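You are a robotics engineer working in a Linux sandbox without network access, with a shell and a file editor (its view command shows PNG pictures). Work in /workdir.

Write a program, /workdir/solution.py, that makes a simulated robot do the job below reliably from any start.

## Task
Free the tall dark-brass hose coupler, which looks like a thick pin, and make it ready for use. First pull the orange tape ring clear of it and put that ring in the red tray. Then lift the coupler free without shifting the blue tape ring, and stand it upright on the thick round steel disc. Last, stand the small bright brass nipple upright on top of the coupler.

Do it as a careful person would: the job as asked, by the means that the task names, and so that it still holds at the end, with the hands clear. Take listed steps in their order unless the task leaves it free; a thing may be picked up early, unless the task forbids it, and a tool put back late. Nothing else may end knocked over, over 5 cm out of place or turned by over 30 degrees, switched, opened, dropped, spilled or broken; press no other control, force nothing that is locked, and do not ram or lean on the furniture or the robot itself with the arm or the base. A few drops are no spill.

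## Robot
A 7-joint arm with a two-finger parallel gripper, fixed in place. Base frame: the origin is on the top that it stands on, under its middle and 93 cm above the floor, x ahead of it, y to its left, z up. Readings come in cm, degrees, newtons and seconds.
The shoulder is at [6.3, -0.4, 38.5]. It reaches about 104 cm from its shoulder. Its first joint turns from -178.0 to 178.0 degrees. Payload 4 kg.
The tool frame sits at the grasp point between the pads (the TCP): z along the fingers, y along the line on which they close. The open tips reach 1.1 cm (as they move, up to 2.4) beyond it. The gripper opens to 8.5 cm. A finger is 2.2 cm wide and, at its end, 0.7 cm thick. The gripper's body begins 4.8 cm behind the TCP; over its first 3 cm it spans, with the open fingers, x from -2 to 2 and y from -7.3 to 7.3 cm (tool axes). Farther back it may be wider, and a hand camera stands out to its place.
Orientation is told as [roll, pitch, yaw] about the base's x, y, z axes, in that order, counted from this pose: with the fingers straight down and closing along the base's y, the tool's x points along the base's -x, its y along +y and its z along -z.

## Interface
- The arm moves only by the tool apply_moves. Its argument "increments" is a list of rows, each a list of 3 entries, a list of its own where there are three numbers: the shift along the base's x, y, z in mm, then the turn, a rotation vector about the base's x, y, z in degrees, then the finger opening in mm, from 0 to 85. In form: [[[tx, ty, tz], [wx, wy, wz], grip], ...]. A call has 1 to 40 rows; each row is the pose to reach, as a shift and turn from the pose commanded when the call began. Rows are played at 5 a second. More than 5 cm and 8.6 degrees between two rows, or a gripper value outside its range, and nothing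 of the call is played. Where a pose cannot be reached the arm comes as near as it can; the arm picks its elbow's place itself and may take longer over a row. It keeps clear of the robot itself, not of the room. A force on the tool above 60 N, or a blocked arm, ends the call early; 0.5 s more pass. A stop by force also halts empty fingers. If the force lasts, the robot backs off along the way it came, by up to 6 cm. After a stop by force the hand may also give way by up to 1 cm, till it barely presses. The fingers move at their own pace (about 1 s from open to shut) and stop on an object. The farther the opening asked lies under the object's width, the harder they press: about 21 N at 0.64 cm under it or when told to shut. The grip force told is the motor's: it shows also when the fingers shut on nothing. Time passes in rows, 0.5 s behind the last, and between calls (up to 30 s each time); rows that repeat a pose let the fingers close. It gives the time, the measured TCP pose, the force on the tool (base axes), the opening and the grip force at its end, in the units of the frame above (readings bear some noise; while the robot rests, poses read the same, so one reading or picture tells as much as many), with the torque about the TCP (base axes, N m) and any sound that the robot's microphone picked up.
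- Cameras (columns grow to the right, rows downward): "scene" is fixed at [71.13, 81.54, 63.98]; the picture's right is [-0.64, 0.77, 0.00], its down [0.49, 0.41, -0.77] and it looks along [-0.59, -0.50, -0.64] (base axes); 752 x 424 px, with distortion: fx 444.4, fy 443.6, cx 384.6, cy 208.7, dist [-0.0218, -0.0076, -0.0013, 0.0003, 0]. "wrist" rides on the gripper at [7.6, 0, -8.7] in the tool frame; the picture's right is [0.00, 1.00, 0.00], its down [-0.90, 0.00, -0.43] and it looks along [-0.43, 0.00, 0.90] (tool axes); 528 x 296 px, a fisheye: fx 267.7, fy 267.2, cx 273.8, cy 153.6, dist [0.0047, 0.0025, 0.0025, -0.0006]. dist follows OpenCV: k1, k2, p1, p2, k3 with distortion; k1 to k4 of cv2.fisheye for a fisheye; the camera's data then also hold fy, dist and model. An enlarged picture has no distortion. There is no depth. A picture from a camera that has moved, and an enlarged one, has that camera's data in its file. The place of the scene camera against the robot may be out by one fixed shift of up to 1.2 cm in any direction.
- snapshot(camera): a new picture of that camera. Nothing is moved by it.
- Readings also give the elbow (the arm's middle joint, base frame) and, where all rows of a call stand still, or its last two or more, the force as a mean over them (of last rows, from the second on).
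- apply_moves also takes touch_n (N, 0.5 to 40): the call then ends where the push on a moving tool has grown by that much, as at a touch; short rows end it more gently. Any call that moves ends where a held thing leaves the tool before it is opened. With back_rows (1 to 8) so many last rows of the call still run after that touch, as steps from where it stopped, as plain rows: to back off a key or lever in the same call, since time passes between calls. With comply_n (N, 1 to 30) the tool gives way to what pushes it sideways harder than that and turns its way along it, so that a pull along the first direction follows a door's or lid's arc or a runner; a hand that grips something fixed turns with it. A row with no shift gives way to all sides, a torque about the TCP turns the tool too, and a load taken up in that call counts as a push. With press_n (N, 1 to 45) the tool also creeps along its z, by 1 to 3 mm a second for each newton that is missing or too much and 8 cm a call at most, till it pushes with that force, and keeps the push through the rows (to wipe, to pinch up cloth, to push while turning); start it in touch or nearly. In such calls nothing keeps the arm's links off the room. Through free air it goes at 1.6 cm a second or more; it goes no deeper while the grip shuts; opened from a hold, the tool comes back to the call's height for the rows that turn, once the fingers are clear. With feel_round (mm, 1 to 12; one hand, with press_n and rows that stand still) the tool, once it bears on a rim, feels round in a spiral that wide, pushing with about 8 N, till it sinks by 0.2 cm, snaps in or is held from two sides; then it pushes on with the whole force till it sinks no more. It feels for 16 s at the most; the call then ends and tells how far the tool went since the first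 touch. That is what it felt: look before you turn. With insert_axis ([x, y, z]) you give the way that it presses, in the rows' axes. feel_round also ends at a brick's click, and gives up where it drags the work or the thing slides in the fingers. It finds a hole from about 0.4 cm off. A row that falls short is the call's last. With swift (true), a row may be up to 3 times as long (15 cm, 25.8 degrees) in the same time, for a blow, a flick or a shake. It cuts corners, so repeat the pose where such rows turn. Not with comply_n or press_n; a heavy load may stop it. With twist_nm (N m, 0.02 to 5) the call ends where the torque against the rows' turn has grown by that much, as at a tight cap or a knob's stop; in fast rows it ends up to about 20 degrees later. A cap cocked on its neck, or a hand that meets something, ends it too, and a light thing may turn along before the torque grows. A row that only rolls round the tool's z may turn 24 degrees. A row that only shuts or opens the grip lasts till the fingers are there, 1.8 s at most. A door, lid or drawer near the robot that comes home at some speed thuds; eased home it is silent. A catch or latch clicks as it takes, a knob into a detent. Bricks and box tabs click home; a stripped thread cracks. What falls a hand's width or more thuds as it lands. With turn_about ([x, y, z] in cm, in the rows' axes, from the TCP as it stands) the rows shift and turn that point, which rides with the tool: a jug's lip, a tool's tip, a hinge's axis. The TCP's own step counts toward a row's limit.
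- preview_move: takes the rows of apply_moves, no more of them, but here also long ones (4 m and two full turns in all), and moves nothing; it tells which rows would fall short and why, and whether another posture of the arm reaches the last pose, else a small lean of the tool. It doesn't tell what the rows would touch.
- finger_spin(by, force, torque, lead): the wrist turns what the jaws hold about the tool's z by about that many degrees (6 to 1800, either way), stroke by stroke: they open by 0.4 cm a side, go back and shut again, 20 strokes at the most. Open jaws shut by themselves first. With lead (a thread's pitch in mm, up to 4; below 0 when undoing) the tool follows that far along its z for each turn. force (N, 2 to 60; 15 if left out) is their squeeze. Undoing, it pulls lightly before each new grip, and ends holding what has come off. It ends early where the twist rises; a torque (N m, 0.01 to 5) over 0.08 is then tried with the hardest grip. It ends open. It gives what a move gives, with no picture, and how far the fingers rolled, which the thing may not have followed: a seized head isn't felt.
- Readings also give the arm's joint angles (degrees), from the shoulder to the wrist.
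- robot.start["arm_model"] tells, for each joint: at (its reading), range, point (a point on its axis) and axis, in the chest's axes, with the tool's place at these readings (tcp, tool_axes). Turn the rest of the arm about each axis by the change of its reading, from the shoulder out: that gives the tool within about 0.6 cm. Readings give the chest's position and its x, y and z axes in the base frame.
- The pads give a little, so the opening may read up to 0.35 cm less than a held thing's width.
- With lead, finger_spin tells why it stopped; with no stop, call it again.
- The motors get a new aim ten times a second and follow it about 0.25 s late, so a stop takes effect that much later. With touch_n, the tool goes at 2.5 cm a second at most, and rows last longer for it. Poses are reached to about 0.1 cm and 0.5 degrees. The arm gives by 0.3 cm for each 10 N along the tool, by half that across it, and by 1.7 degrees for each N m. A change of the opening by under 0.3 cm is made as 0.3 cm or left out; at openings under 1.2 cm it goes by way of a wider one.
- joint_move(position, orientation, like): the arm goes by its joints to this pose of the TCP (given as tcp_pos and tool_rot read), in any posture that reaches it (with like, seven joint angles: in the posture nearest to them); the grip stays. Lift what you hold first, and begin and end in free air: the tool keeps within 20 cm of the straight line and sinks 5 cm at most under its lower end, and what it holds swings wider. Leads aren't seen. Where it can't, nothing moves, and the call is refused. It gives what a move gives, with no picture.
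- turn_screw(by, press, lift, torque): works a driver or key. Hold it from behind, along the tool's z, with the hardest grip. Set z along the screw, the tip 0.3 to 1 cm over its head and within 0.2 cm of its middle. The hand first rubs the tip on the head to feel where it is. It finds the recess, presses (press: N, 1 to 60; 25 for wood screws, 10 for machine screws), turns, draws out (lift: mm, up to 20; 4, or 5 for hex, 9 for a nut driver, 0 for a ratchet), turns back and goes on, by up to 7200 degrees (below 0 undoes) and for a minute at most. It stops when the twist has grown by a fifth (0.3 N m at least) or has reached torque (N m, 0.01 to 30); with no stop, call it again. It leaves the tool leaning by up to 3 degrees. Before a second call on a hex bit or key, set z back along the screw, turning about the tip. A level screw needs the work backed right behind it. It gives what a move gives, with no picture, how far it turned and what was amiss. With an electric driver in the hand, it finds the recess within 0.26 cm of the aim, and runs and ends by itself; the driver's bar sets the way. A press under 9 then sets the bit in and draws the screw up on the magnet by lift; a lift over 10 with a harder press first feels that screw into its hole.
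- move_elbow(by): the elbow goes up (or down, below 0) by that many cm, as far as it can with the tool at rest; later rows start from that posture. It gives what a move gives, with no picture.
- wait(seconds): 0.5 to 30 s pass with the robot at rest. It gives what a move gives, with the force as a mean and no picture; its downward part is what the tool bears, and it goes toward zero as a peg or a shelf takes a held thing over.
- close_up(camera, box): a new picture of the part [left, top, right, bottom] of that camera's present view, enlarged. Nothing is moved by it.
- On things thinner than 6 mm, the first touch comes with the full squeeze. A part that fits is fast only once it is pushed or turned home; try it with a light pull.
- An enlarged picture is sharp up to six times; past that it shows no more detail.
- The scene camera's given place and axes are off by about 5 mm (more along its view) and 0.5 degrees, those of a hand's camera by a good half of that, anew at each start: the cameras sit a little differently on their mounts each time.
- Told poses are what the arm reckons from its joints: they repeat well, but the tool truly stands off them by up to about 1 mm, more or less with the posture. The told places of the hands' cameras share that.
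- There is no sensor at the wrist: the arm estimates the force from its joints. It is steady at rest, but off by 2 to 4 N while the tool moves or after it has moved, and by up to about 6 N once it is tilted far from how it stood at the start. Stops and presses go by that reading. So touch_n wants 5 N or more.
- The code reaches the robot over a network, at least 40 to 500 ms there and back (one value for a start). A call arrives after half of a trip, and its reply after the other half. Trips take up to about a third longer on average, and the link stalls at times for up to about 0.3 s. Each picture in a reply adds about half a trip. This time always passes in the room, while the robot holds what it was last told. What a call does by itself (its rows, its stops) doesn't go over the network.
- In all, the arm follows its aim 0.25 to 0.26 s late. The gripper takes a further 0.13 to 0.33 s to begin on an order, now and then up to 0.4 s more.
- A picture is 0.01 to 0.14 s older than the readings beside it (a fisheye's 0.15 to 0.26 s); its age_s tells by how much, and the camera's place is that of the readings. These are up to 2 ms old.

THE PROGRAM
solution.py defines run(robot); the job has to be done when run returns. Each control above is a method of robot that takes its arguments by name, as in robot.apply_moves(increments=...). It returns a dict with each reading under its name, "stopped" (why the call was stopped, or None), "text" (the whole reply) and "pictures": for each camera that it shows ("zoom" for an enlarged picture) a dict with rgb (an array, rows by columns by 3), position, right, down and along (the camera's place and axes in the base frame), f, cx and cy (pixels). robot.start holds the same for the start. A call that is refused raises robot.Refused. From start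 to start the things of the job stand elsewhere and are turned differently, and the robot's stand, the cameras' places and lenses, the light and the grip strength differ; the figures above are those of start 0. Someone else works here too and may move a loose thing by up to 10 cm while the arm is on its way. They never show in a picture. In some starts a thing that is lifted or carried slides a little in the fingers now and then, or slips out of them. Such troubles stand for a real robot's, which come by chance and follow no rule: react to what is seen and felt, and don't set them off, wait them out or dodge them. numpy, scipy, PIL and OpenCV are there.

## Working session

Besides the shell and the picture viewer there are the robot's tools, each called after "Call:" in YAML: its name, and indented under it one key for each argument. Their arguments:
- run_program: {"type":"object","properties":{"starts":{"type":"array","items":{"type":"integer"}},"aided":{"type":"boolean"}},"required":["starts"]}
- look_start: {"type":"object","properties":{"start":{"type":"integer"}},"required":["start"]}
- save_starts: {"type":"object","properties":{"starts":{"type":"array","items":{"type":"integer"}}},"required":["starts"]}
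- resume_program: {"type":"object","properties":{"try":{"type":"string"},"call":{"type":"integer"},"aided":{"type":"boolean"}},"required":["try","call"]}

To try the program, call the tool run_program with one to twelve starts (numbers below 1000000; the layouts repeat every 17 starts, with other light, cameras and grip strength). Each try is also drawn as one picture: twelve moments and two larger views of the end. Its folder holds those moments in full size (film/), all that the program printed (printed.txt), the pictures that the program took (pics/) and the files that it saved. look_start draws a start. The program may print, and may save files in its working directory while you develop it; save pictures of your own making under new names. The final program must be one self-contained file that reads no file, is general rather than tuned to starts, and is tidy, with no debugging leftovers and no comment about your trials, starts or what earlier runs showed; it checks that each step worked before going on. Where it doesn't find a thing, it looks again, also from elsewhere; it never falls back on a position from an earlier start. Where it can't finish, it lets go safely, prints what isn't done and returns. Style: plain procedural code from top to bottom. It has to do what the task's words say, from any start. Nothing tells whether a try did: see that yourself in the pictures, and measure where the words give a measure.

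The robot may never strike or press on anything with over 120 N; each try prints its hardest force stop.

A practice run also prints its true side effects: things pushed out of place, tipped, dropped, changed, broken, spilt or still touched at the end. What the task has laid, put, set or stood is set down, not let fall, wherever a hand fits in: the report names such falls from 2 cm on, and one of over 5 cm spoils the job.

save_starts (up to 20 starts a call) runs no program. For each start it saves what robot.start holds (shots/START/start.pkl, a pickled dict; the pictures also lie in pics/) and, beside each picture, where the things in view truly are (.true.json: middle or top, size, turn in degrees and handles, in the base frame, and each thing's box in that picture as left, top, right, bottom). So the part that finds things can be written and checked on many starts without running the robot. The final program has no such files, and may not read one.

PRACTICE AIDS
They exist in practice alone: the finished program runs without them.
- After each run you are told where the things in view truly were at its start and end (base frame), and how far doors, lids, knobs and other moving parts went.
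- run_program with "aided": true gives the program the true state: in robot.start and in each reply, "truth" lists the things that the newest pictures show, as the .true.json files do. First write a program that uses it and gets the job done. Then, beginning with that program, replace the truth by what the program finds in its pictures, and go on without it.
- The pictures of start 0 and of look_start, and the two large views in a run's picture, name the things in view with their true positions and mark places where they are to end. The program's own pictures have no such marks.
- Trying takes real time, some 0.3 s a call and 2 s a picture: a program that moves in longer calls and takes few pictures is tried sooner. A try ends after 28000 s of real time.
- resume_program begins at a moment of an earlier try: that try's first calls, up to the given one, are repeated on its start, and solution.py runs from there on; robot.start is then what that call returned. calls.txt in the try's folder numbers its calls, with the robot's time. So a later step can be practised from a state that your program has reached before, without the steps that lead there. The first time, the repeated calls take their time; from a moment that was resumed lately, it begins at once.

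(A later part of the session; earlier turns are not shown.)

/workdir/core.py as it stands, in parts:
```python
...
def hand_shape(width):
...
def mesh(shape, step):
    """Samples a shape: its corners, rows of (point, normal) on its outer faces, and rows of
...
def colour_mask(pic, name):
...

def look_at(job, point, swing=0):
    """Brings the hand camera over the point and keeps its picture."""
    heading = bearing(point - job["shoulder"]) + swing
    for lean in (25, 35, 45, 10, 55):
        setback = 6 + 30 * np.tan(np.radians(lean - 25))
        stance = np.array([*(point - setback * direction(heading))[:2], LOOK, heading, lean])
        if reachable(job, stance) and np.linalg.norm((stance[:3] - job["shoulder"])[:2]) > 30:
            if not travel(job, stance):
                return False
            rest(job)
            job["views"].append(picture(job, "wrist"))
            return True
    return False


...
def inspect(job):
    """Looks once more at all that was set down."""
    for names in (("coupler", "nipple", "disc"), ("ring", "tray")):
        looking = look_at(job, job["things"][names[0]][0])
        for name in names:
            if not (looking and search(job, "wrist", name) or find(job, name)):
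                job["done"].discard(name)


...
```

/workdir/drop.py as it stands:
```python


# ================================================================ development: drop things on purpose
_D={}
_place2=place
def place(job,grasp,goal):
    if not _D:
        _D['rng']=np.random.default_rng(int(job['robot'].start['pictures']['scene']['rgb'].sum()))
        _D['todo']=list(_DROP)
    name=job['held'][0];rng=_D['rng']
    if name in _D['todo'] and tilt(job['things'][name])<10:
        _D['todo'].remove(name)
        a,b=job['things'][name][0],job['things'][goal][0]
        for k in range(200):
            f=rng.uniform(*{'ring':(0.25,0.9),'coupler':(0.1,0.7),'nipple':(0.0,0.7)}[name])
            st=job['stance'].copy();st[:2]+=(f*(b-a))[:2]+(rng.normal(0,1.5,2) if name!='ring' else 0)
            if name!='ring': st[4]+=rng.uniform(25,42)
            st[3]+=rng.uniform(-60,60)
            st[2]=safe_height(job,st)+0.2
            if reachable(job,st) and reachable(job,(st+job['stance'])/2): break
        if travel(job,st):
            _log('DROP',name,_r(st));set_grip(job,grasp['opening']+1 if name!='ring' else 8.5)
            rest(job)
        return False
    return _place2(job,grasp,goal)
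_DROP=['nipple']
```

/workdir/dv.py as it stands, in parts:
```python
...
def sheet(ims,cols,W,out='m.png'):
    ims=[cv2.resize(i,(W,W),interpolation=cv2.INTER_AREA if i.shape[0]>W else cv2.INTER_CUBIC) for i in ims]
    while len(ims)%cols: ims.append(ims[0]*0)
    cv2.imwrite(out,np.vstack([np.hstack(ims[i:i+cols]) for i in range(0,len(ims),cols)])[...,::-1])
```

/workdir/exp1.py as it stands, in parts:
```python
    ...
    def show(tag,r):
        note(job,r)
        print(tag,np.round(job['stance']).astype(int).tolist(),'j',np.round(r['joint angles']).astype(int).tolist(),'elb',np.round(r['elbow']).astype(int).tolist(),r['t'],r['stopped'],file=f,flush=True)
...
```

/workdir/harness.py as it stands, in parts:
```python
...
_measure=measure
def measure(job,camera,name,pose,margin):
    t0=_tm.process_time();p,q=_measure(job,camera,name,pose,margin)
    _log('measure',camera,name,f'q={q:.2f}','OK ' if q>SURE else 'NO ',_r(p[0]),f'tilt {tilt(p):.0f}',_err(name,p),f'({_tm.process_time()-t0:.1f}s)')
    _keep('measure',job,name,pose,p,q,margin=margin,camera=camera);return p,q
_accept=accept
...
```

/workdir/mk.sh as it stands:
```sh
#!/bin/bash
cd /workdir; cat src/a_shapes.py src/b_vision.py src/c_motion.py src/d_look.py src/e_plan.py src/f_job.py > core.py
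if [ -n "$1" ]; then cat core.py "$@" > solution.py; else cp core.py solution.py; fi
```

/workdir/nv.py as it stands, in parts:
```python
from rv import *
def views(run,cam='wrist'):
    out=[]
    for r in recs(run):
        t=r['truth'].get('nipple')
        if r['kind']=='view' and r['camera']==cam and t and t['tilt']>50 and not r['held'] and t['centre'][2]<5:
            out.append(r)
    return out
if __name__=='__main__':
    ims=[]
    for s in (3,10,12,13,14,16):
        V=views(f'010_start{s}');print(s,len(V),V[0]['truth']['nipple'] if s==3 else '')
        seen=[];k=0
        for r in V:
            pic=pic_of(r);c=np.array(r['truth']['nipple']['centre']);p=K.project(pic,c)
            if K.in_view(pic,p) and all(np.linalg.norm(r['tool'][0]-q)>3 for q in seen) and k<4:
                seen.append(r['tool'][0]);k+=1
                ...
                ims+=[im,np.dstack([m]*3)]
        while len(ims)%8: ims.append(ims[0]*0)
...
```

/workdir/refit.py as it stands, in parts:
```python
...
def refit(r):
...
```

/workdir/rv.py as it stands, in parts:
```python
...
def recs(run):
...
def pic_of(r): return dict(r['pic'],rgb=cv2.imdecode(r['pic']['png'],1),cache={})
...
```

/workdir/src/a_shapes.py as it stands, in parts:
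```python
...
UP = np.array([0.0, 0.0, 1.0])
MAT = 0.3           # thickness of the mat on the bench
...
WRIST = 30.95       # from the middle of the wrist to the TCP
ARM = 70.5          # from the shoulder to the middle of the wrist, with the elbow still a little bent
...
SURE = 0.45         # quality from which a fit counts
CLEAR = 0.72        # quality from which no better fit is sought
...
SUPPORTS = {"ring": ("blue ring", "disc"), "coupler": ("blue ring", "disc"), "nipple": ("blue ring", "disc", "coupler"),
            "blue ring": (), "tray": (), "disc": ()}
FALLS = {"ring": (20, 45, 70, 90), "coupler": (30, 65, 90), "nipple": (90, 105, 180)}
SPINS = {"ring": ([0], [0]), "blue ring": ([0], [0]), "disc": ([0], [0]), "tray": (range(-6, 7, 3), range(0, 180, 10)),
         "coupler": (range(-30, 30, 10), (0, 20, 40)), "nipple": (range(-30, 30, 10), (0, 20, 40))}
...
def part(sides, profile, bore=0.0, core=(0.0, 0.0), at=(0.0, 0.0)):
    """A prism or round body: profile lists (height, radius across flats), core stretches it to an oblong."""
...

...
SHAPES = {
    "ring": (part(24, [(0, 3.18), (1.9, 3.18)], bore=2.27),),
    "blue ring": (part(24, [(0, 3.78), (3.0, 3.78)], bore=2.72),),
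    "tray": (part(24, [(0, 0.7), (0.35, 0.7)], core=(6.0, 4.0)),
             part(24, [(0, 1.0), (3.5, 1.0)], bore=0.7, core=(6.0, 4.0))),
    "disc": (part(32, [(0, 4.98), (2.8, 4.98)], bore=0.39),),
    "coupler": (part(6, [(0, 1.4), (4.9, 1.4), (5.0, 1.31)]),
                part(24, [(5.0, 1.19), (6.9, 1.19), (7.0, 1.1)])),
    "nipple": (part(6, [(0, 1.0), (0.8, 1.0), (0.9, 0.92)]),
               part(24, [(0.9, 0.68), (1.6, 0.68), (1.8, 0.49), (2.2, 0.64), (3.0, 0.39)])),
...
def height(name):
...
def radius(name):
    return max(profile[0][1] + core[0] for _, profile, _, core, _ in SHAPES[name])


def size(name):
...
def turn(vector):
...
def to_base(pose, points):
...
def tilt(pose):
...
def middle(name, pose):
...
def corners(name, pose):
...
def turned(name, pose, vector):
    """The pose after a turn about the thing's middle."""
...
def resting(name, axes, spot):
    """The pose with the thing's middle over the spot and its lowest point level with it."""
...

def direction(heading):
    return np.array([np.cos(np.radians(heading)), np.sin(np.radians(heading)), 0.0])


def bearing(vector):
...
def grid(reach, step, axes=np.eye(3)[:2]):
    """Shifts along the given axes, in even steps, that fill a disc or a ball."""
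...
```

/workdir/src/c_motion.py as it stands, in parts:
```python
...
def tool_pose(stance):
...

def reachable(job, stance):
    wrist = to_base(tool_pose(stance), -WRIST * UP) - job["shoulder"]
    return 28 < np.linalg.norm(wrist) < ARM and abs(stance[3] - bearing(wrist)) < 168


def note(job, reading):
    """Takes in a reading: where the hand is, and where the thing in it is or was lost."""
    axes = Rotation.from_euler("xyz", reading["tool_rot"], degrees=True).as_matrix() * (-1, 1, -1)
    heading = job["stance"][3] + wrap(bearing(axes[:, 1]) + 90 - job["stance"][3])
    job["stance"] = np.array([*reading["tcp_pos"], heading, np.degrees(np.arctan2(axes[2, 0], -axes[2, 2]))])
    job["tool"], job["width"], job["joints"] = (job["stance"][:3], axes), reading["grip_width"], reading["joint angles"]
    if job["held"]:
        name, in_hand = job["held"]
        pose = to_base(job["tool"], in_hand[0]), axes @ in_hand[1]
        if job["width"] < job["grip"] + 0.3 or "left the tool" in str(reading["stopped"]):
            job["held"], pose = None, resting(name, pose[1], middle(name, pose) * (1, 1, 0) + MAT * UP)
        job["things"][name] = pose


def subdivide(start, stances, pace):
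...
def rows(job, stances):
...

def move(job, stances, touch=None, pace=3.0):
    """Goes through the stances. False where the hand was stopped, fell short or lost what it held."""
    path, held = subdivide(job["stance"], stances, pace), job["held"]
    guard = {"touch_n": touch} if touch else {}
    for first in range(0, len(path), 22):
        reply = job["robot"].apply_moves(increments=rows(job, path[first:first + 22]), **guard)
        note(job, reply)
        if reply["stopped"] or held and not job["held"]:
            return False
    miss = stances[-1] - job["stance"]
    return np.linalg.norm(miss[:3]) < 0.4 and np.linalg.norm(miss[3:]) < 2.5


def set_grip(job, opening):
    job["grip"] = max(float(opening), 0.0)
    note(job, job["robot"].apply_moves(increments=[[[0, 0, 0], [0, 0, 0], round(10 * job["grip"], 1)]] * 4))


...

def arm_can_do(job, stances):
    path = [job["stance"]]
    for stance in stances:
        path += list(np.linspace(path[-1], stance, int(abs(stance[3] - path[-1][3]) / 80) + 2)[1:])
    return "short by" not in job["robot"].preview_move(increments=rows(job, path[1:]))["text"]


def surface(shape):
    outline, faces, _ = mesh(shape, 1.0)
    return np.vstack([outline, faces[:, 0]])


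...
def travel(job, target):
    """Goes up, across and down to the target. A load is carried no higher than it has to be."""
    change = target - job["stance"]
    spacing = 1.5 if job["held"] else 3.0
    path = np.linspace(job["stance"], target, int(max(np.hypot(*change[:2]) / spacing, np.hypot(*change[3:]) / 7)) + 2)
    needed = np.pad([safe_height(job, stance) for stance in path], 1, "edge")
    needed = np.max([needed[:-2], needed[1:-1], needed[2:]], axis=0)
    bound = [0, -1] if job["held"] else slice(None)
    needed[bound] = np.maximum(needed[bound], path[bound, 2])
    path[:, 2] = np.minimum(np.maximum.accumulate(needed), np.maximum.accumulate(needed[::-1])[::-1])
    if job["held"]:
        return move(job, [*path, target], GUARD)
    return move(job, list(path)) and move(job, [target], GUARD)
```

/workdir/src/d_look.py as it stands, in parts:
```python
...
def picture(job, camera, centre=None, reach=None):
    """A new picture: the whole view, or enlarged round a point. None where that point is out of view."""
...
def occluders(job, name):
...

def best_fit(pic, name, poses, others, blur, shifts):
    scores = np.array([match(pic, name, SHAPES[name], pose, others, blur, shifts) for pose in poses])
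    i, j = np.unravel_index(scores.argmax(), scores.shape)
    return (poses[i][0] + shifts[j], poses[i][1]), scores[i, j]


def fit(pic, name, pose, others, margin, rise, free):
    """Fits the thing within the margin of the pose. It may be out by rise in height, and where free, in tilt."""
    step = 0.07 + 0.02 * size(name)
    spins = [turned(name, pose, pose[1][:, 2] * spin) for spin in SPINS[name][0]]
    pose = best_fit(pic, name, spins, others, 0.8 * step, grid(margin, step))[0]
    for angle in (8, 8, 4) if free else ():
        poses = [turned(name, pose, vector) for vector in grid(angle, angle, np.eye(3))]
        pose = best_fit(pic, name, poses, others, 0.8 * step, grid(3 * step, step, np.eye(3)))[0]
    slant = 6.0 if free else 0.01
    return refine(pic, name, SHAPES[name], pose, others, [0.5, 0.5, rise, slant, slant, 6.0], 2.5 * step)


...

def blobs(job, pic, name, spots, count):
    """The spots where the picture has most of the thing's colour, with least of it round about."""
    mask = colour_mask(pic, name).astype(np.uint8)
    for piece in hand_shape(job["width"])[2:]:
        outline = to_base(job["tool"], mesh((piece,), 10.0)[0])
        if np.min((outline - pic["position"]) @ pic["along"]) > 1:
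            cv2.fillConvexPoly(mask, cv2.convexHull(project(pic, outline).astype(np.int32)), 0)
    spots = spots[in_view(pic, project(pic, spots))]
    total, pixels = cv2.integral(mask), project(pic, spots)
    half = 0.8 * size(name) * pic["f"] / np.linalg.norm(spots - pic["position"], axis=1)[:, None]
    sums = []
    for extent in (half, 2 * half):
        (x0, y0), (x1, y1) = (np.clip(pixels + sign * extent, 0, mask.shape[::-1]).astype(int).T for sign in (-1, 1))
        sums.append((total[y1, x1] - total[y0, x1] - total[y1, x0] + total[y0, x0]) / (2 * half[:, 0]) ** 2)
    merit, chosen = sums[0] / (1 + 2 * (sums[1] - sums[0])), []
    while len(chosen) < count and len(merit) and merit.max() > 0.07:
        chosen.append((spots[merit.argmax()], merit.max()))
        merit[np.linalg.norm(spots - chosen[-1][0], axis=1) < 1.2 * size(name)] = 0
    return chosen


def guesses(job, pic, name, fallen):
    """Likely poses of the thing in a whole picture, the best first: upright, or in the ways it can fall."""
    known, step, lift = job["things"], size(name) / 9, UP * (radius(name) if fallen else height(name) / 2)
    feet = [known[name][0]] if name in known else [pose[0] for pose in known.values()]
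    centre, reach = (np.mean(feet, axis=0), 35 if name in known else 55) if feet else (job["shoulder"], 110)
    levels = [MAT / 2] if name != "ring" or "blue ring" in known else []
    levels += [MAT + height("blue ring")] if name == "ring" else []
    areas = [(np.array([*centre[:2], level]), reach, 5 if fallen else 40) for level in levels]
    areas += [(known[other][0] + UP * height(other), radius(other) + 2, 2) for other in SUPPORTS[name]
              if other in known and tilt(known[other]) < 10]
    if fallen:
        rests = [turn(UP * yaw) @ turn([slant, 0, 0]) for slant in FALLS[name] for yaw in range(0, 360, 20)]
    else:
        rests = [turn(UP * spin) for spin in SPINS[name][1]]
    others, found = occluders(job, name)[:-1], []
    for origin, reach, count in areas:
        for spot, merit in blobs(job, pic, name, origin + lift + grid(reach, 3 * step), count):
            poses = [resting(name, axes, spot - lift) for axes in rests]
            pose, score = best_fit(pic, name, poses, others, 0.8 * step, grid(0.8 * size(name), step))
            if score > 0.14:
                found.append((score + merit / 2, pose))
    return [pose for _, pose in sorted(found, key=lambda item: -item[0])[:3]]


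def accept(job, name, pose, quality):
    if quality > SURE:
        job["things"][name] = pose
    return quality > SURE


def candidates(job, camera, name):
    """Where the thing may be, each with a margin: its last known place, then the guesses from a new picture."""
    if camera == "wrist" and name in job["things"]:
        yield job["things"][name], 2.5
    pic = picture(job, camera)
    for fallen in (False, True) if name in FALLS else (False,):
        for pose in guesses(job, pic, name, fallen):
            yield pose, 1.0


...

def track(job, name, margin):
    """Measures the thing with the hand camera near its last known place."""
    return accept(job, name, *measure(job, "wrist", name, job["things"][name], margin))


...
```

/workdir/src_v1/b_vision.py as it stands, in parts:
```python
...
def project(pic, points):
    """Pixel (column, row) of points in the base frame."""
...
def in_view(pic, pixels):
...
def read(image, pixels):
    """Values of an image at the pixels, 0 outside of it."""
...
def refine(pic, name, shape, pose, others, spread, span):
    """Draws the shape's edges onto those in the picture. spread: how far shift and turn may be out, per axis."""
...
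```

```bash
cd /workdir && cat > ed.py <<'EOF'
def sub(f,a,b):
    s=open(f).read()
    assert s.count(a)==1,(f,a,s.count(a))
    open(f,'w').write(s.replace(a,b))
def between(f,a,b,new):
    s=open(f).read();i=s.index(a);j=s.index(b,i) if b else len(s)
    open(f,'w').write(s[:i]+new+s[j:])
A,B,C,D,E,F=['/workdir/src/'+x for x in 'a_shapes.py b_vision.py c_motion.py d_look.py e_plan.py f_job.py'.split()]
EOF
python3 - <<'EOF'
from ed import *
sub(A,'''part(6, [(0, 1.4), (4.9, 1.4), (5.0, 1.31)])''','''part(6, [(0, 1.31), (0.1, 1.4), (4.9, 1.4), (5.0, 1.31)])''')
sub(A,'''part(6, [(0, 1.0), (0.8, 1.0), (0.9, 0.92)])''','''part(6, [(0, 0.92), (0.1, 1.0), (0.8, 1.0), (0.9, 0.92)])''')
sub(A,'''    return max(profile[0][1] + core[0] for _, profile, _, core, _ in SHAPES[name])''',
      '''    return max(r + core[0] for _, profile, _, core, _ in SHAPES[name] for _, r in profile)''')
sub(A,'''def direction(heading):''','''def toppled(name, slant, spot):
    """The poses in which the thing may rest on the spot with this tilt."""
    return [resting(name, turn(UP * yaw) @ turn([0, slant, 0]), spot) for yaw in range(0, 360 if slant < 180 else 60, 15)]


def direction(heading):''')

between(C,'def reachable','def note','''def wrist_offset(job, stance):
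    return to_base(tool_pose(stance), -WRIST * UP) - job["shoulder"]


def reachable(job, stance):
    wrist = wrist_offset(job, stance)
    return 28 < np.linalg.norm(wrist) < ARM and abs(stance[3] - bearing(wrist)) < 168


def route(job, start, target, spacing, angle):
    """Evenly spaced stances from the start to the target, drawn towards the robot where they are out of reach."""
    change = target - start
    path = np.linspace(start, target, int(max(np.hypot(*change[:2]) / spacing, np.hypot(*change[3:]) / angle)) + 2)
    for stance in path[1:-1]:
        wrist = wrist_offset(job, stance)
        stance[:3] -= 1.1 * max(np.linalg.norm(wrist) - ARM, 0) * direction(bearing(wrist))
    return path


''')
between(C,'def move(job','def set_grip','''def move(job, stances, touch=None, pace=3.0):
    """Goes through the stances. False where the hand was stopped, fell short or lost what it held."""
    path, held = subdivide(job["stance"], stances, pace), job["held"]
    guard = {"touch_n": touch} if touch else {}
    for first in range(0, len(path), 22):
        leg = path[first:first + 22]
        reply = job["robot"].apply_moves(increments=rows(job, leg), **guard)
        note(job, reply)
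        miss, slack = leg[-1] - job["stance"], 1 if first + 22 >= len(path) else 2
        arrived = np.linalg.norm(miss[:3]) < 0.4 * slack and np.linalg.norm(miss[3:]) < 2.5
        if reply["stopped"] or not arrived or held and not job["held"]:
            return False
    return True


''')
between(C,'def arm_can_do','def surface','''def arm_can_do(job, stances):
    path = [job["stance"]]
    for stance in stances:
        path += list(route(job, path[-1], stance, 50, 30)[1:])
    return "short by" not in job["robot"].preview_move(increments=rows(job, path[1:41]))["text"]


''')
sub(C,'''    change = target - job["stance"]
    spacing = 1.5 if job["held"] else 3.0
    path = np.linspace(job["stance"], target, int(max(np.hypot(*change[:2]) / spacing, np.hypot(*change[3:]) / 7)) + 2)
''','''    path = route(job, job["stance"], target, 1.5 if job["held"] else 3.0, 7)
''')

between(D,'def fit(pic','def blobs','''def fit_step(name):
    return 0.07 + 0.02 * size(name)


def fit(pic, name, pose, others, margin, rise, free):
    """Fits the thing within the margin of the pose. It may be out by rise in height, and where free, in tilt."""
    step = fit_step(name)
    spins = [turned(name, pose, pose[1][:, 2] * spin) for spin in SPINS[name][0]]
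    pose = best_fit(pic, name, spins, others, 0.8 * step, grid(margin, step))[0]
    for angle in (8, 8, 4) if free else ():
        poses = [turned(name, pose, vector) for vector in grid(angle, angle, np.eye(3))]
        pose = best_fit(pic, name, poses, others, 0.8 * step, grid(3 * step, step, np.eye(3)))[0]
    slant = 6.0 if free else 0.01
    return refine(pic, name, SHAPES[name], pose, others, [0.5, 0.5, rise, slant, slant, 6.0], 2.5 * step)


def measure(job, camera, name, pose, margin, fallen=False):
    """The thing's pose near the one given, from an enlarged picture, and the quality of that fit.
    A fallen thing is tried in all the ways it can lie there."""
    pic = picture(job, camera, middle(name, pose), size(name) + margin + 0.3)
    if pic is None:
        return pose, 0.0
    others, rise, best = occluders(job, name), 0.3 if camera == "wrist" else 0.01, (pose, 0.0)
    if fallen:
        spot, step = np.array([*middle(name, pose)[:2], corners(name, pose)[:, 2].min()]), 1.5 * fit_step(name)
        for slant in FALLS[name]:
            rough = best_fit(pic, name, toppled(name, slant, spot), others, 0.8 * step, grid(margin + 1, step))[0]
            best = max(best, fit(pic, name, rough, others, 0.5, rise, True), key=quality_of)
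    else:
        if tilt(pose) < 8:
            best = fit(pic, name, (pose[0], turn(UP * bearing(pose[1][:, 0]))), others, margin, rise, False)
        if name in FALLS and best[1] < 0.6:
            tilted = fit(pic, name, pose, others, margin, rise, True)
            best = tilted if tilted[1] > best[1] + 0.12 else best
    pose, quality = best
    if name == "ring" and pose[1][:, 2] @ ((job["shoulder"] - pose[0]) * (0.2, 0.2, 1)) < 0:
        pose = turned(name, pose, 180 * pose[1][:, 0])
    return (pose[0] - UP * min(corners(name, pose)[:, 2].min(), 0), pose[1]), quality


''')
sub(D,'''def best_fit(''','''def quality_of(found):
    return found[1]


def best_fit(''')
between(D,'def guesses','def accept','''def guesses(job, pic, name, fallen):
    """Likely poses of the thing in a whole picture, the best first: upright, or in the ways it can fall."""
    known, step, lift = job["things"], size(name) / 9, UP * (radius(name) if fallen else height(name) / 2)
    feet = [known[name][0]] if name in known else [pose[0] for pose in known.values()]
    centre, reach = (np.mean(feet, axis=0), 35 if name in known else 55) if feet else (job["shoulder"], 110)
    levels = [MAT / 2] if name != "ring" or "blue ring" in known else []
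    levels += [MAT + height("blue ring")] if name == "ring" and not fallen else []
    areas = [(np.array([*centre[:2], level]), reach, 5 if fallen else 40) for level in levels]
    areas += [(known[other][0] + UP * height(other), radius(other) + 2, 2) for other in SUPPORTS[name]
              if other in known and tilt(known[other]) < 10 and not (fallen and other == "coupler")]
    others, found = occluders(job, name)[:-1], []
    for origin, reach, count in areas:
        for spot, merit in blobs(job, pic, name, origin + lift + grid(reach, 3 * step), count):
            if fallen:
                poses = [pose for slant in FALLS[name] for pose in toppled(name, slant, spot - lift)]
            else:
                poses = [(spot - lift, turn(UP * spin)) for spin in SPINS[name][1]]
            pose, score = best_fit(pic, name, poses, others, 0.8 * step, grid(0.8 * size(name), step))
            if score > 0.14:
                found.append((pose, score + merit / 2))
    return [pose for pose, _ in sorted(found, key=quality_of, reverse=True)[:3]]


''')
between(D,'def candidates','def track','''def fits(job, camera, name):
    """Fits of the thing, one by one: at its last known place, then at the likely places in a new picture."""
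    if camera == "wrist" and name in job["things"]:
        yield measure(job, camera, name, job["things"][name], 2.5)
    pic = picture(job, camera)
    for fallen in (False, True) if name in FALLS else (False,):
        for pose in guesses(job, pic, name, fallen):
            yield measure(job, camera, name, pose, 1.0, fallen)


def search(job, camera, name):
    """Searches the camera's present view for the thing."""
    best = None, 0.0
    for found in fits(job, camera, name):
        best = max(best, found, key=quality_of)
        if best[1] > (CLEAR if camera == "wrist" else SURE):
            break
    return accept(job, name, *best)


''')
sub('/workdir/harness.py','''def measure(job,camera,name,pose,margin):
    t0=_tm.process_time();p,q=_measure(job,camera,name,pose,margin)''','''def measure(job,camera,name,pose,margin,fallen=False):
    t0=_tm.process_time();p,q=_measure(job,camera,name,pose,margin,fallen)''')
sub('/workdir/harness.py','margin=margin,camera=camera','margin=margin,camera=camera,fallen=fallen')
EOF
./mk.sh harness.py; cat refit.py; cat > nv3.py <<'EOF'
from nv import *
import time
from multiprocessing import Pool
def one(a):
    s,r=a;pic=pic_of(r);c=np.array(r['truth']['nipple']['centre'])
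    job=dict(things=dict(r['things']),tool=r['tool'],width=r['width'],shoulder=r['shoulder']);t0=time.time()
    G=K.guesses(job,pic,'nipple',True)
    return f"{s} {r['n']} {r['camera']} "+' '.join(f"{np.linalg.norm(K.middle('nipple',g)-c):.1f}/t{K.tilt(g):.0f}" for g in G)+f" {time.time()-t0:.1f}s"
if __name__=='__main__':
    A=[]
    for s in (3,10,12,13,14,16):
        seen=[]
        for r in views(f'010_start{s}')[:40]+views(f'010_start{s}','scene')[:2]:
            p=K.project(pic_of(r),np.array(r['truth']['nipple']['centre']));key=np.array([*r['tool'][0],9*(r['camera']=='scene')])
            if K.in_view(pic_of(r),p) and all(np.linalg.norm(key-q)>3 for q in seen) and (len(seen)<4 or r['camera']=='scene'): seen.append(key);A.append((s,r))
    print('\n'.join(Pool().map(one,A)))
EOF
OMP_NUM_THREADS=1 python3 nv3.py
```

```text
from rv import *
import glob,time
class Rb: pass
def refit(r):
    pic=pic_of(r);job=dict(things=r['things'],tool=r['tool'],width=r['width'])
    K.picture=lambda *a:pic
    return K.measure(job,r['camera'],r['name'],r['guess'],r['margin'])
if __name__=='__main__':
  rows=[]
  for run in sys.argv[1:]:
    for r in recs(run):
        if r['kind']!='measure':continue
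        p,q=refit(r);t=r['truth'].get(r['name'])
        e=(K.middle(r['name'],p)-t['centre']).round(2) if t else None
        print(run,r['n'],r['camera'],r['name'],f"{r['q']:.2f}->{q:.2f}",e,round(K.tilt(p)),t and t['tilt'])
3 102 wrist 12.2/t90 1.6/t180 39.7/t105 6.1s
3 107 wrist 1.0/t180 34.1/t90 5.3s
3 126 wrist 15.1/t180 2.1/t180 18.1/t90 7.1s
3 145 wrist 1.1/t180 23.9/t180 13.3/t90 5.5s
3 116 scene 2.3/t180 12.6/t180 12.0/t180 6.1s
3 135 scene 0.7/t105 12.6/t180 12.8/t180 5.8s
10 100 wrist 2.1/t180 18.2/t90 19.3/t105 5.3s
10 105 wrist 1.6/t180 4.8s
10 119 wrist 0.3/t105 18.1/t105 21.9/t90 4.6s
10 137 wrist 19.3/t90 1.6/t180 19.1/t180 5.4s
10 111 scene 18.9/t90 1.1/t105 23.7/t105 4.8s
10 128 scene 18.9/t105 22.6/t105 1.1/t105 4.9s
12 148 wrist 15.2/t90 1.7/t180 15.4/t180 5.4s
12 153 wrist 1.5/t180 16.5/t180 27.4/t180 6.2s
12 168 wrist 15.7/t180 16.6/t90 15.8/t180 6.6s
12 185 wrist 0.2/t105 35.1/t105 2.1/t180 6.9s
12 160 scene 1.7/t105 81.2/t105 73.9/t105 6.7s
12 177 scene 16.0/t180 15.6/t180 1.7/t105 4.9s
13 126 wrist 0.3/t105 18.8/t90 18.9/t180 4.6s
13 131 wrist 1.8/t180 20.4/t90 21.0/t180 5.1s
13 199 scene 14.6/t180 17.1/t105 17.3/t180 6.8s
14 105 wrist 7.8/t90 1.0/t180 3.9/t180 5.6s
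14 110 wrist 1.3/t180 3.7/t180 36.7/t105 5.8s
14 128 wrist 8.7/t90 0.9/t180 3.7/t180 5.6s
14 119 scene 4.5/t105 3.7/t90 5.8/t180 6.4s
14 176 scene 25.7/t90 26.5/t105 2.2/t90 5.6s
16 102 wrist 12.9/t90 1.2/t180 33.3/t90 3.7s
16 107 wrist 15.1/t180 12.3/t90 1.3/t180 4.2s
16 126 wrist 1.2/t180 11.4/t180 7.4s
16 144 wrist 12.2/t105 1.2/t180 15.2/t90 4.2s
16 116 scene 20.6/t105 18.1/t90 18.0/t105 4.8s
16 135 scene 2.2/t180 39.4/t180 52.8/t105 5.3s
```

```bash
cd /workdir && python3 - <<'EOF'
from ed import *
between(D,'def blobs','def accept','''def blobs(pic, name, spots, count, covers):
    """The spots where the picture has most of the thing's colour, with least of it round about.
    What the covers (parts with their poses) hide in the picture doesn't count."""
    mask = colour_mask(pic, name).astype(np.uint8)
    for piece, pose in covers:
        outline = to_base(pose, mesh((piece,), 10.0)[0])
        if np.min((outline - pic["position"]) @ pic["along"]) > 1:
            cv2.fillConvexPoly(mask, cv2.convexHull(project(pic, outline).astype(np.int32)), 0)
    spots = spots[in_view(pic, project(pic, spots))]
    total, pixels = cv2.integral(mask), project(pic, spots)
    half = 0.8 * size(name) * pic["f"] / np.linalg.norm(spots - pic["position"], axis=1)[:, None]
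    sums = []
    for extent in (half, 2 * half):
        (x0, y0), (x1, y1) = (np.clip(pixels + sign * extent, 0, mask.shape[::-1]).astype(int).T for sign in (-1, 1))
        sums.append((total[y1, x1] - total[y0, x1] - total[y1, x0] + total[y0, x0]) / (2 * half[:, 0]) ** 2)
    merit, chosen = sums[0] / (1 + 2 * (sums[1] - sums[0])), []
    while len(chosen) < count and len(merit) and merit.max() > 0.07:
        chosen.append((spots[merit.argmax()], merit.max()))
        merit[np.linalg.norm(spots - chosen[-1][0], axis=1) < 1.2 * size(name)] = 0
    return chosen


def areas(job, name, fallen):
    """Where the thing may rest, as (support, middle, reach): on the bench, and on other things."""
    known = job["things"]
    feet = [known[name][0]] if name in known else [pose[0] for pose in known.values()]
    centre, reach = (np.mean(feet, axis=0), 35 if name in known else 55) if feet else (job["shoulder"], 110)
    if name != "ring" or "blue ring" in known:
        yield None, np.array([*centre[:2], MAT / 2]), reach
    if name == "ring" and not fallen:
        yield None, np.array([*centre[:2], MAT + height("blue ring")]), reach
    for other in SUPPORTS[name]:
        if other in known and tilt(known[other]) < 10 and not (fallen and other == "coupler"):
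            yield other, known[other][0] + UP * height(other), radius(other) + 2


def guesses(job, pic, name, fallen):
    """Likely poses of the thing in a whole picture, the best first: upright, or fallen over."""
    known, step, lift = job["things"], size(name) / 9, UP * (radius(name) if fallen else height(name) / 2)
    others, found = occluders(job, name)[:-1], []
    for support, origin, reach in areas(job, name, fallen):
        covers = [(piece, job["tool"]) for piece in hand_shape(job["width"])[2:]]
        if name == "nipple" and "coupler" in known and support != "coupler":
            covers += [(piece, known["coupler"]) for piece in SHAPES["coupler"]]
        count = 2 if support else 5 if fallen else 40
        for spot, merit in blobs(pic, name, origin + lift + grid(reach, 3 * step), count, covers):
            if fallen:
                poses = [pose for slant in FALLS[name] if slant < 180 for pose in toppled(name, slant, spot - lift)]
            else:
                poses = [(spot - lift, turn(UP * spin)) for spin in SPINS[name][1]]
            pose, score = best_fit(pic, name, poses, others, 0.8 * step, grid(0.8 * size(name), step))
            if score > 0.14:
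                found.append((pose, score + merit / 2))
    return [pose for pose, _ in sorted(found, key=quality_of, reverse=True)[:3]]


''')
sub('/workdir/refit.py',"job=dict(things=r['things'],tool=r['tool'],width=r['width'])","job=dict(things=r['things'],tool=r['tool'],width=r['width'],shoulder=np.array([6.3,-0.4,38.5]))")
sub('/workdir/refit.py',"r['guess'],r['margin'])","r['guess'],r['margin'],r.get('fallen',False))")
EOF
./mk.sh harness.py; OMP_NUM_THREADS=1 python3 nv3.py | paste - - ; OMP_NUM_THREADS=1 python3 refit.py 007_start0 007_start5 | grep "coupler\|nipple" | cut -d' ' -f2- | paste - -
```

```text
3 102 wrist 0.2/t105 39.7/t105 4.6s	3 107 wrist 0.2/t105 34.1/t90 3.8s
3 126 wrist 0.5/t105 34.2/t90 32.9/t105 3.9s	3 145 wrist 0.2/t105 34.0/t105 3.3s
3 116 scene 0.7/t105 57.9/t105 5.2s	3 135 scene 0.7/t105 60.7/t90 4.6s
10 100 wrist 0.3/t105 3.3s	10 105 wrist 0.4/t105 3.2s
10 119 wrist 0.3/t105 3.1s	10 137 wrist 0.2/t105 24.9/t105 4.0s
10 111 scene 1.1/t105 19.3/t90 60.4/t90 4.8s	10 128 scene 1.1/t105 24.3/t105 18.6/t105 4.4s
12 148 wrist 0.2/t105 30.0/t105 4.6s	12 153 wrist 0.3/t105 30.4/t105 4.9s
12 168 wrist 27.9/t105 0.5/t105 34.3/t105 5.2s	12 185 wrist 0.2/t105 35.1/t105 1.7/t105 4.4s
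12 160 scene 1.7/t105 81.2/t105 73.9/t105 4.5s	12 177 scene 1.7/t105 16.2/t90 73.7/t105 6.3s
13 126 wrist 0.3/t105 29.4/t105 5.2s	13 131 wrist 0.2/t105 22.0/t105 3.3s
13 199 scene 14.3/t105 17.1/t105 20.5/t105 7.0s	14 105 wrist 0.2/t105 3.0/t105 5.3s
14 110 wrist 0.2/t90 3.4/t105 36.7/t105 5.2s	14 128 wrist 1.2/t105 3.1/t105 5.4s
14 119 scene 2.1/t90 5.7/t105 44.4/t105 5.5s	14 176 scene 25.7/t90 26.5/t105 2.2/t90 4.7s
16 102 wrist 33.3/t90 38.4/t105 3.4s	16 107 wrist 0.2/t105 4.7s
16 126 wrist 1.3/t105 4.7s	16 144 wrist 0.2/t105 3.3s
16 116 scene 21.4/t105 2.3/t105 14.4/t105 5.4s	16 135 scene 2.1/t105 52.8/t105 4.7s
7 scene nipple 0.75->0.74 [-0.82 -0.4   0.15] 0 0	15 wrist coupler 0.87->0.85 [-0.01  0.05 -0.06] 0 0
57 wrist coupler 0.75->0.83 [ 0.03  0.   -0.1 ] 0 0	63 wrist coupler 0.57->0.82 [-0.02  0.01 -0.08] 0 0
76 wrist coupler 0.40->0.84 [-0.01  0.   -0.1 ] 0 0	81 wrist coupler 0.57->0.77 [ 0.03  0.03 -0.15] 0 0
86 wrist coupler 0.57->0.76 [ 0.02  0.02 -0.16] 0 0	91 wrist nipple 0.81->0.87 [ 0.08 -0.02  0.  ] 0 0
97 wrist nipple 0.76->0.76 [ 0.05 -0.09  0.  ] 0 0	102 wrist coupler 0.83->0.80 [-0.   -0.   -0.09] 0 0
110 wrist nipple 0.73->0.74 [ 0.05 -0.08 -0.01] 0 0	115 wrist coupler 0.83->0.60 [ 0.13  0.24 -0.4 ] 0 0
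116 wrist nipple 0.79->0.82 [ 0.08 -0.03 -0.03] 0 0	7 scene nipple 0.67->0.68 [-0.63 -1.62  0.15] 0 0
13 wrist coupler 0.65->0.85 [ 0.07 -0.01 -0.22] 0 0	53 wrist coupler 0.78->0.84 [ 0.08 -0.01 -0.3 ] 0 0
59 wrist coupler 0.77->0.84 [ 0.1  -0.05 -0.19] 0 0	72 wrist coupler 0.79->0.84 [ 0.11 -0.01 -0.24] 0 0
77 wrist coupler 0.73->0.82 [ 0.09  0.   -0.22] 0 0	82 wrist nipple 0.82->0.85 [ 0.11 -0.05  0.  ] 0 0
88 wrist nipple 0.78->0.83 [ 0.13 -0.03  0.  ] 0 0	93 wrist coupler 0.91->0.87 [ 0.09  0.06 -0.23] 0 0
101 wrist nipple 0.79->0.82 [ 0.15  0.04 -0.16] 0 0	106 wrist coupler 0.65->0.63 [ 0.09 -0.   -0.25] 0 0
107 wrist nipple 0.79->0.81 [ 0.15 -0.04 -0.14] 0 0	
```

```bash
cd /workdir && cat > t9.py <<'EOF'
from refit import *
ims=[]
for run,n in (('007_start0',115),('007_start5',106)):
    r=[r for r in recs(run) if r['n']==n][0]
    p,q=refit(r);ims+=[show(r),show(r,p,f'{q:.2f}')]
sheet(ims,4,330)
EOF
python3 t9.py
```

```text
(no output)
```

View /workdir/m.png

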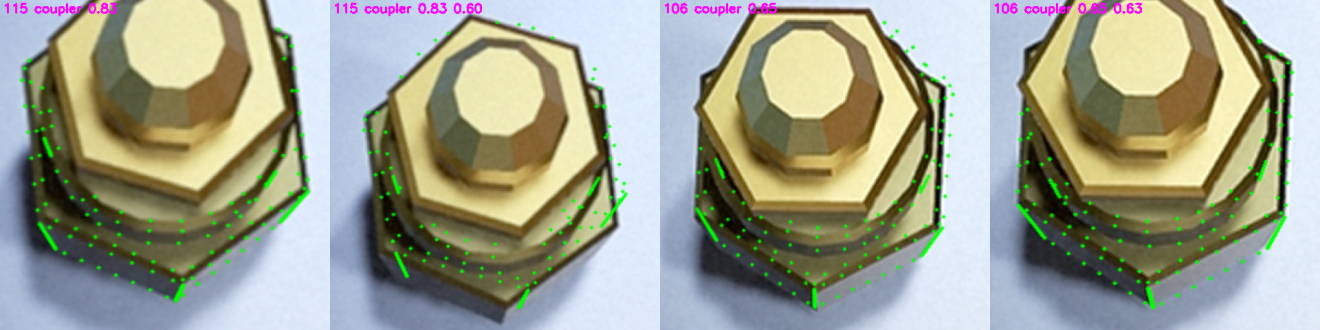

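```bash
cd /workdir && python3 - <<'EOF'
from ed import *
sub(D,'''def look_at(job, point, swing=0):
    """Brings the hand camera over the point and keeps its picture."""
    heading = bearing(point - job["shoulder"]) + swing
    for lean in (25, 35, 45, 10, 55):
''','''def look_at(job, point, swing=0, leans=(25, 35, 45, 10, 55)):
    """Aims the hand camera at the point, with the first lean that is in reach, and keeps its picture."""
    heading = bearing(point - job["shoulder"]) + swing
    for lean in leans:
''')
sub(F,'''        looking = look_at(job, job["things"][names[0]][0])
''','''        looking = look_at(job, job["things"][names[0]][0], leans=(45, 35, 25))
''')
EOF
./mk.sh harness.py drop.py
```

```text
(no output)
```

Call:
run_program:
  starts: [10,13,14,16]
  aided: true

```text
start 10: the program ran to its end; ended at 206 s after 138 calls; force stops 0; side effects: air nipple tipped; air nipple was dropped, not set down; picture: runs/011_start10/film.png
truly, at the start (base frame, cm): nineteen millimetre orange insulating tape middle [19.8, 55.2, 4.2], turned -45.0 degrees; red sorting tray middle [2.8, 55.2, 2.1], turned -45.0 degrees; hose coupler middle [19.8, 55.2, 3.8], turned -45.0 degrees; steel flange middle [31.5, 68.2, 1.7], turned -45.0 degrees; hose nipple middle [49.0, 75.0, 1.5], turned 108.0 degrees; thirty millimetre blue insulating tape middle [19.8, 55.2, 1.8], turned -45.0 degrees
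truly, at the end (base frame, cm): nineteen millimetre orange insulating tape middle [2.8, 55.2, 1.7], turned -38.0 degrees; red sorting tray middle [2.8, 55.2, 2.1], turned -45.0 degrees; hose coupler middle [31.5, 68.3, 6.6], turned -52.0 degrees; steel flange middle [31.5, 68.2, 1.7], turned -45.0 degrees; hose nipple middle [43.2, 67.0, 0.8], turned -39.0 degrees; thirty millimetre blue insulating tape middle [19.8, 55.2, 1.8], turned -45.0 degrees; strap buckle middle [22.1, 67.6, 1.0], turned -35.0 degrees; tape dispenser middle [32.4, 87.4, 3.6], turned 19.0 degrees; repair mat middle [16.3, 63.6, 0.2], turned -43.0 degrees; clamp jaw middle [53.1, 97.3, 0.8], turned -40.0 degrees; torch middle [19.5, 94.3, 2.3], turned 24.0 degrees
truly, parts that move: first bench drawer slides from 0 (shut) to 397 (open) mm: 0 at the start, 0 to 0 on the way, 0 at the end; second bench drawer slides from 0 (shut) to 397 (open) mm: 0 at the start, 0 to 0 on the way, 0 at the end; spot lamp switch turns from 0 (shut) to 50 (open) degrees: 50 at the start, 50 to 50 on the way, 50 at the end; moisture meter switch turns from 0 (shut) to 50 (open) degrees: -0 at the start, -0 to -0 on the way, -0 at the end; third bench drawer slides from 0 (shut) to 397 (open) mm: 0 at the start, 0 to 0 on the way, 0 at the end
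Not done: the nipple is not set down on the coupler.

start 13: the program ran to its end; ended at 300 s after 197 calls; force stops 0; side effects: air nipple tipped; air nipple was dropped, not set down; picture: runs/011_start13/film.png
truly, at the start (base frame, cm): nineteen millimetre orange insulating tape middle [19.8, 55.2, 4.2], turned -45.0 degrees; red sorting tray middle [2.8, 55.2, 2.1], turned -45.0 degrees; hose coupler middle [19.8, 55.2, 3.8], turned -45.0 degrees; steel flange middle [31.5, 68.2, 1.7], turned -45.0 degrees; hose nipple middle [45.3, 76.5, 1.5], turned 107.0 degrees; thirty millimetre blue insulating tape middle [19.8, 55.2, 1.8], turned -45.0 degrees
truly, at the end (base frame, cm): nineteen millimetre orange insulating tape middle [2.8, 55.2, 1.7], turned -37.0 degrees; red sorting tray middle [2.8, 55.2, 2.1], turned -45.0 degrees; hose coupler middle [31.6, 68.3, 6.6], turned -51.0 degrees; steel flange middle [31.5, 68.2, 1.7], turned -45.0 degrees; hose nipple middle [43.2, 76.7, 0.8], turned 116.0 degrees; thirty millimetre blue insulating tape middle [19.8, 55.2, 1.8], turned -45.0 degrees; tape dispenser middle [32.4, 87.4, 3.6], turned 19.0 degrees; strap buckle middle [22.1, 67.6, 1.0], turned -35.0 degrees; repair mat middle [16.3, 63.6, 0.2], turned -43.0 degrees; torch middle [19.5, 94.3, 2.3], turned 24.0 degrees; clamp jaw middle [53.1, 97.3, 0.8], turned -40.0 degrees; right-hand work glove middle [67.6, 99.8, 28.5]; black cable middle [3.2, 79.8, 0.5]
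truly, parts that move: first bench drawer slides from 0 (shut) to 397 (open) mm: 0 at the start, 0 to 0 on the way, 0 at the end; second bench drawer slides from 0 (shut) to 397 (open) mm: 0 at the start, 0 to 0 on the way, 0 at the end; moisture meter switch turns from 0 (shut) to 50 (open) degrees: -0 at the start, -0 to -0 on the way, -0 at the end
Not done: the nipple is not set down on the coupler.

start 14: the program ran to its end; ended at 1282 s after 598 calls; force stops 0; side effects: air nipple tipped; picture: runs/011_start14/film.png
truly, at the start (base frame, cm): nineteen millimetre orange insulating tape middle [48.0, 25.0, 4.3], turned -90.0 degrees; red sorting tray middle [27.0, 37.3, 1.9], turned -85.0 degrees; hose coupler middle [48.0, 25.0, 3.8], turned -90.0 degrees; steel flange middle [65.5, 26.0, 1.7], turned -90.0 degrees; hose nipple middle [82.8, 22.4, 1.5], turned -112.0 degrees; thirty millimetre blue insulating tape middle [48.0, 25.0, 1.8], turned -90.0 degrees; repair mat middle [51.5, 33.5, 0.2], turned -88.0 degrees; strap buckle middle [58.4, 32.2, 1.0], turned -80.0 degrees
truly, at the end (base frame, cm): nineteen millimetre orange insulating tape middle [26.8, 37.3, 1.5], turned -89.0 degrees; red sorting tray middle [26.9, 37.3, 1.9], turned -85.0 degrees; hose coupler middle [65.5, 26.0, 6.6], turned -83.0 degrees; steel flange middle [65.5, 26.0, 1.7], turned -90.0 degrees; hose nipple middle [50.7, 34.0, 1.1], turned -172.0 degrees; thirty millimetre blue insulating tape middle [48.0, 25.0, 1.8], turned -90.0 degrees; repair mat middle [51.5, 33.5, 0.2], turned -88.0 degrees; strap buckle middle [58.5, 32.2, 1.0], turned -80.0 degrees; black cable middle [53.7, 54.1, 0.5]; tape dispenser middle [79.7, 38.8,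 3.6], turned -26.0 degrees; torch middle [75.5, 52.9, 2.3], turned -21.0 degrees; first bench drawer middle [42.5, 32.0, -14.0], slid to 0.0 (shut 0.0, open 39.7); black screwdriver middle [57.3, 30.9, -14.0], turned 88.0 degrees; battery pack middle [12.5, 29.0, 4.6], turned 0.0 degrees; blue screwdriver middle [33.4, 27.8, -14.0], turned 98.0 degrees
truly, parts that move: first bench drawer slides from 0 (shut) to 397 (open) mm: 0 at the start, 0 to 0 on the way, 0 at the end; second bench drawer slides from 0 (shut) to 397 (open) mm: 0 at the start, 0 to 0 on the way, 0 at the end; spot lamp switch turns from 0 (shut) to 50 (open) degrees: 50 at the start, 50 to 50 on the way, 50 at the end; moisture meter switch turns from 0 (shut) to 50 (open) degrees: -0 at the start, -0 to -0 on the way, -0 at the end; heater mode dial turns from 0 (shut) to 120 (open) degrees: 0 at the start, 0 to 0 on the way, 0 at the end; heater fan turns from 0 (shut) to 360 (open) degrees: 0 at the start, 0 to 0 on the way, 0 at the end
Not done: the nipple is not set down on the coupler.

start 16: the program ran to its end; ended at 1301 s after 599 calls; force stops 0; side effects: air nipple tipped; picture: runs/011_start16/film.png
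truly, at the start (base frame, cm): nineteen millimetre orange insulating tape middle [16.2, 51.6, 4.2], turned -45.0 degrees; red sorting tray middle [1.5, 54.1, 2.1], turned 32.0 degrees; hose coupler middle [16.2, 51.6, 3.8], turned -45.0 degrees; steel flange middle [27.9, 64.7, 1.7], turned -45.0 degrees; hose nipple middle [26.7, 51.2, 1.5], turned 84.0 degrees; thirty millimetre blue insulating tape middle [16.2, 51.6, 1.8], turned -45.0 degrees; battery pack middle [-11.7, 29.3, 4.6], turned 45.0 degrees; battery charger middle [-32.5, 39.6, 3.0], turned 45.0 degrees; battery holder middle [-11.7, 29.3, 1.0], turned 45.0 degrees; battery charger plug middle [-48.5, 44.3, 13.0], turned 45.0 degrees; battery charger cord middle [-43.8, 44.4, 2.6]; moisture meter switch middle [-22.4, 17.2, 3.2], turned to -0.0 degrees (shut 0.0, open 50.0); moisture meter middle [-25.2, 19.5, 1.2], turned 135.0 degrees; repair mat middle [12.7, 60.1, 0.2], turned -43.0 degrees; black cable middle [-0.4, 76.2, 0.5]; scale tare button middle [-41.2, 21.3, 3.9], slid to -0.0 (shut 0.0, open 0.3)
truly, at the end (base frame, cm): nineteen millimetre orange insulating tape middle [1.5, 54.1, 1.7], turned -44.0 degrees; red sorting tray middle [1.5, 54.1, 2.1], turned 32.0 degrees; hose coupler middle [27.9, 64.7, 6.6], turned -52.0 degrees; steel flange middle [27.9, 64.7, 1.7], turned -45.0 degrees; hose nipple middle [13.9, 61.4, 1.1], turned 128.0 degrees; thirty millimetre blue insulating tape middle [16.3, 51.6, 1.8], turned -45.0 degrees; strap buckle middle [18.5, 64.1, 1.0], turned -35.0 degrees; repair mat middle [12.7, 60.1, 0.2], turned -43.0 degrees; black cable middle [-0.4, 76.2, 0.5]; tape dispenser middle [28.9, 83.9, 3.6], turned 19.0 degrees; torch middle [15.9, 90.8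, 2.3], turned 24.0 degrees; first bench drawer middle [7.4, 52.7, -14.0], slid to 0.0 (shut 0.0, open 39.7)
truly, parts that move: moisture meter switch turns from 0 (shut) to 50 (open) degrees: -0 at the start, -0 to -0 on the way, -0 at the end; scale tare button slides from 0 (shut) to 3 (open) mm: -0 at the start, -0 to -0 on the way, -0 at the end; first bench drawer slides from 0 (shut) to 397 (open) mm: 0 at the start, 0 to 0 on the way, 0 at the end; second bench drawer slides from 0 (shut) to 397 (open) mm: 0 at the start, 0 to 0 on the way, 0 at the end; third bench drawer slides from 0 (shut) to 397 (open) mm: 0 at the start, 0 to 0 on the way, 0 at the end
Not done: the nipple is not set down on the coupler.
```

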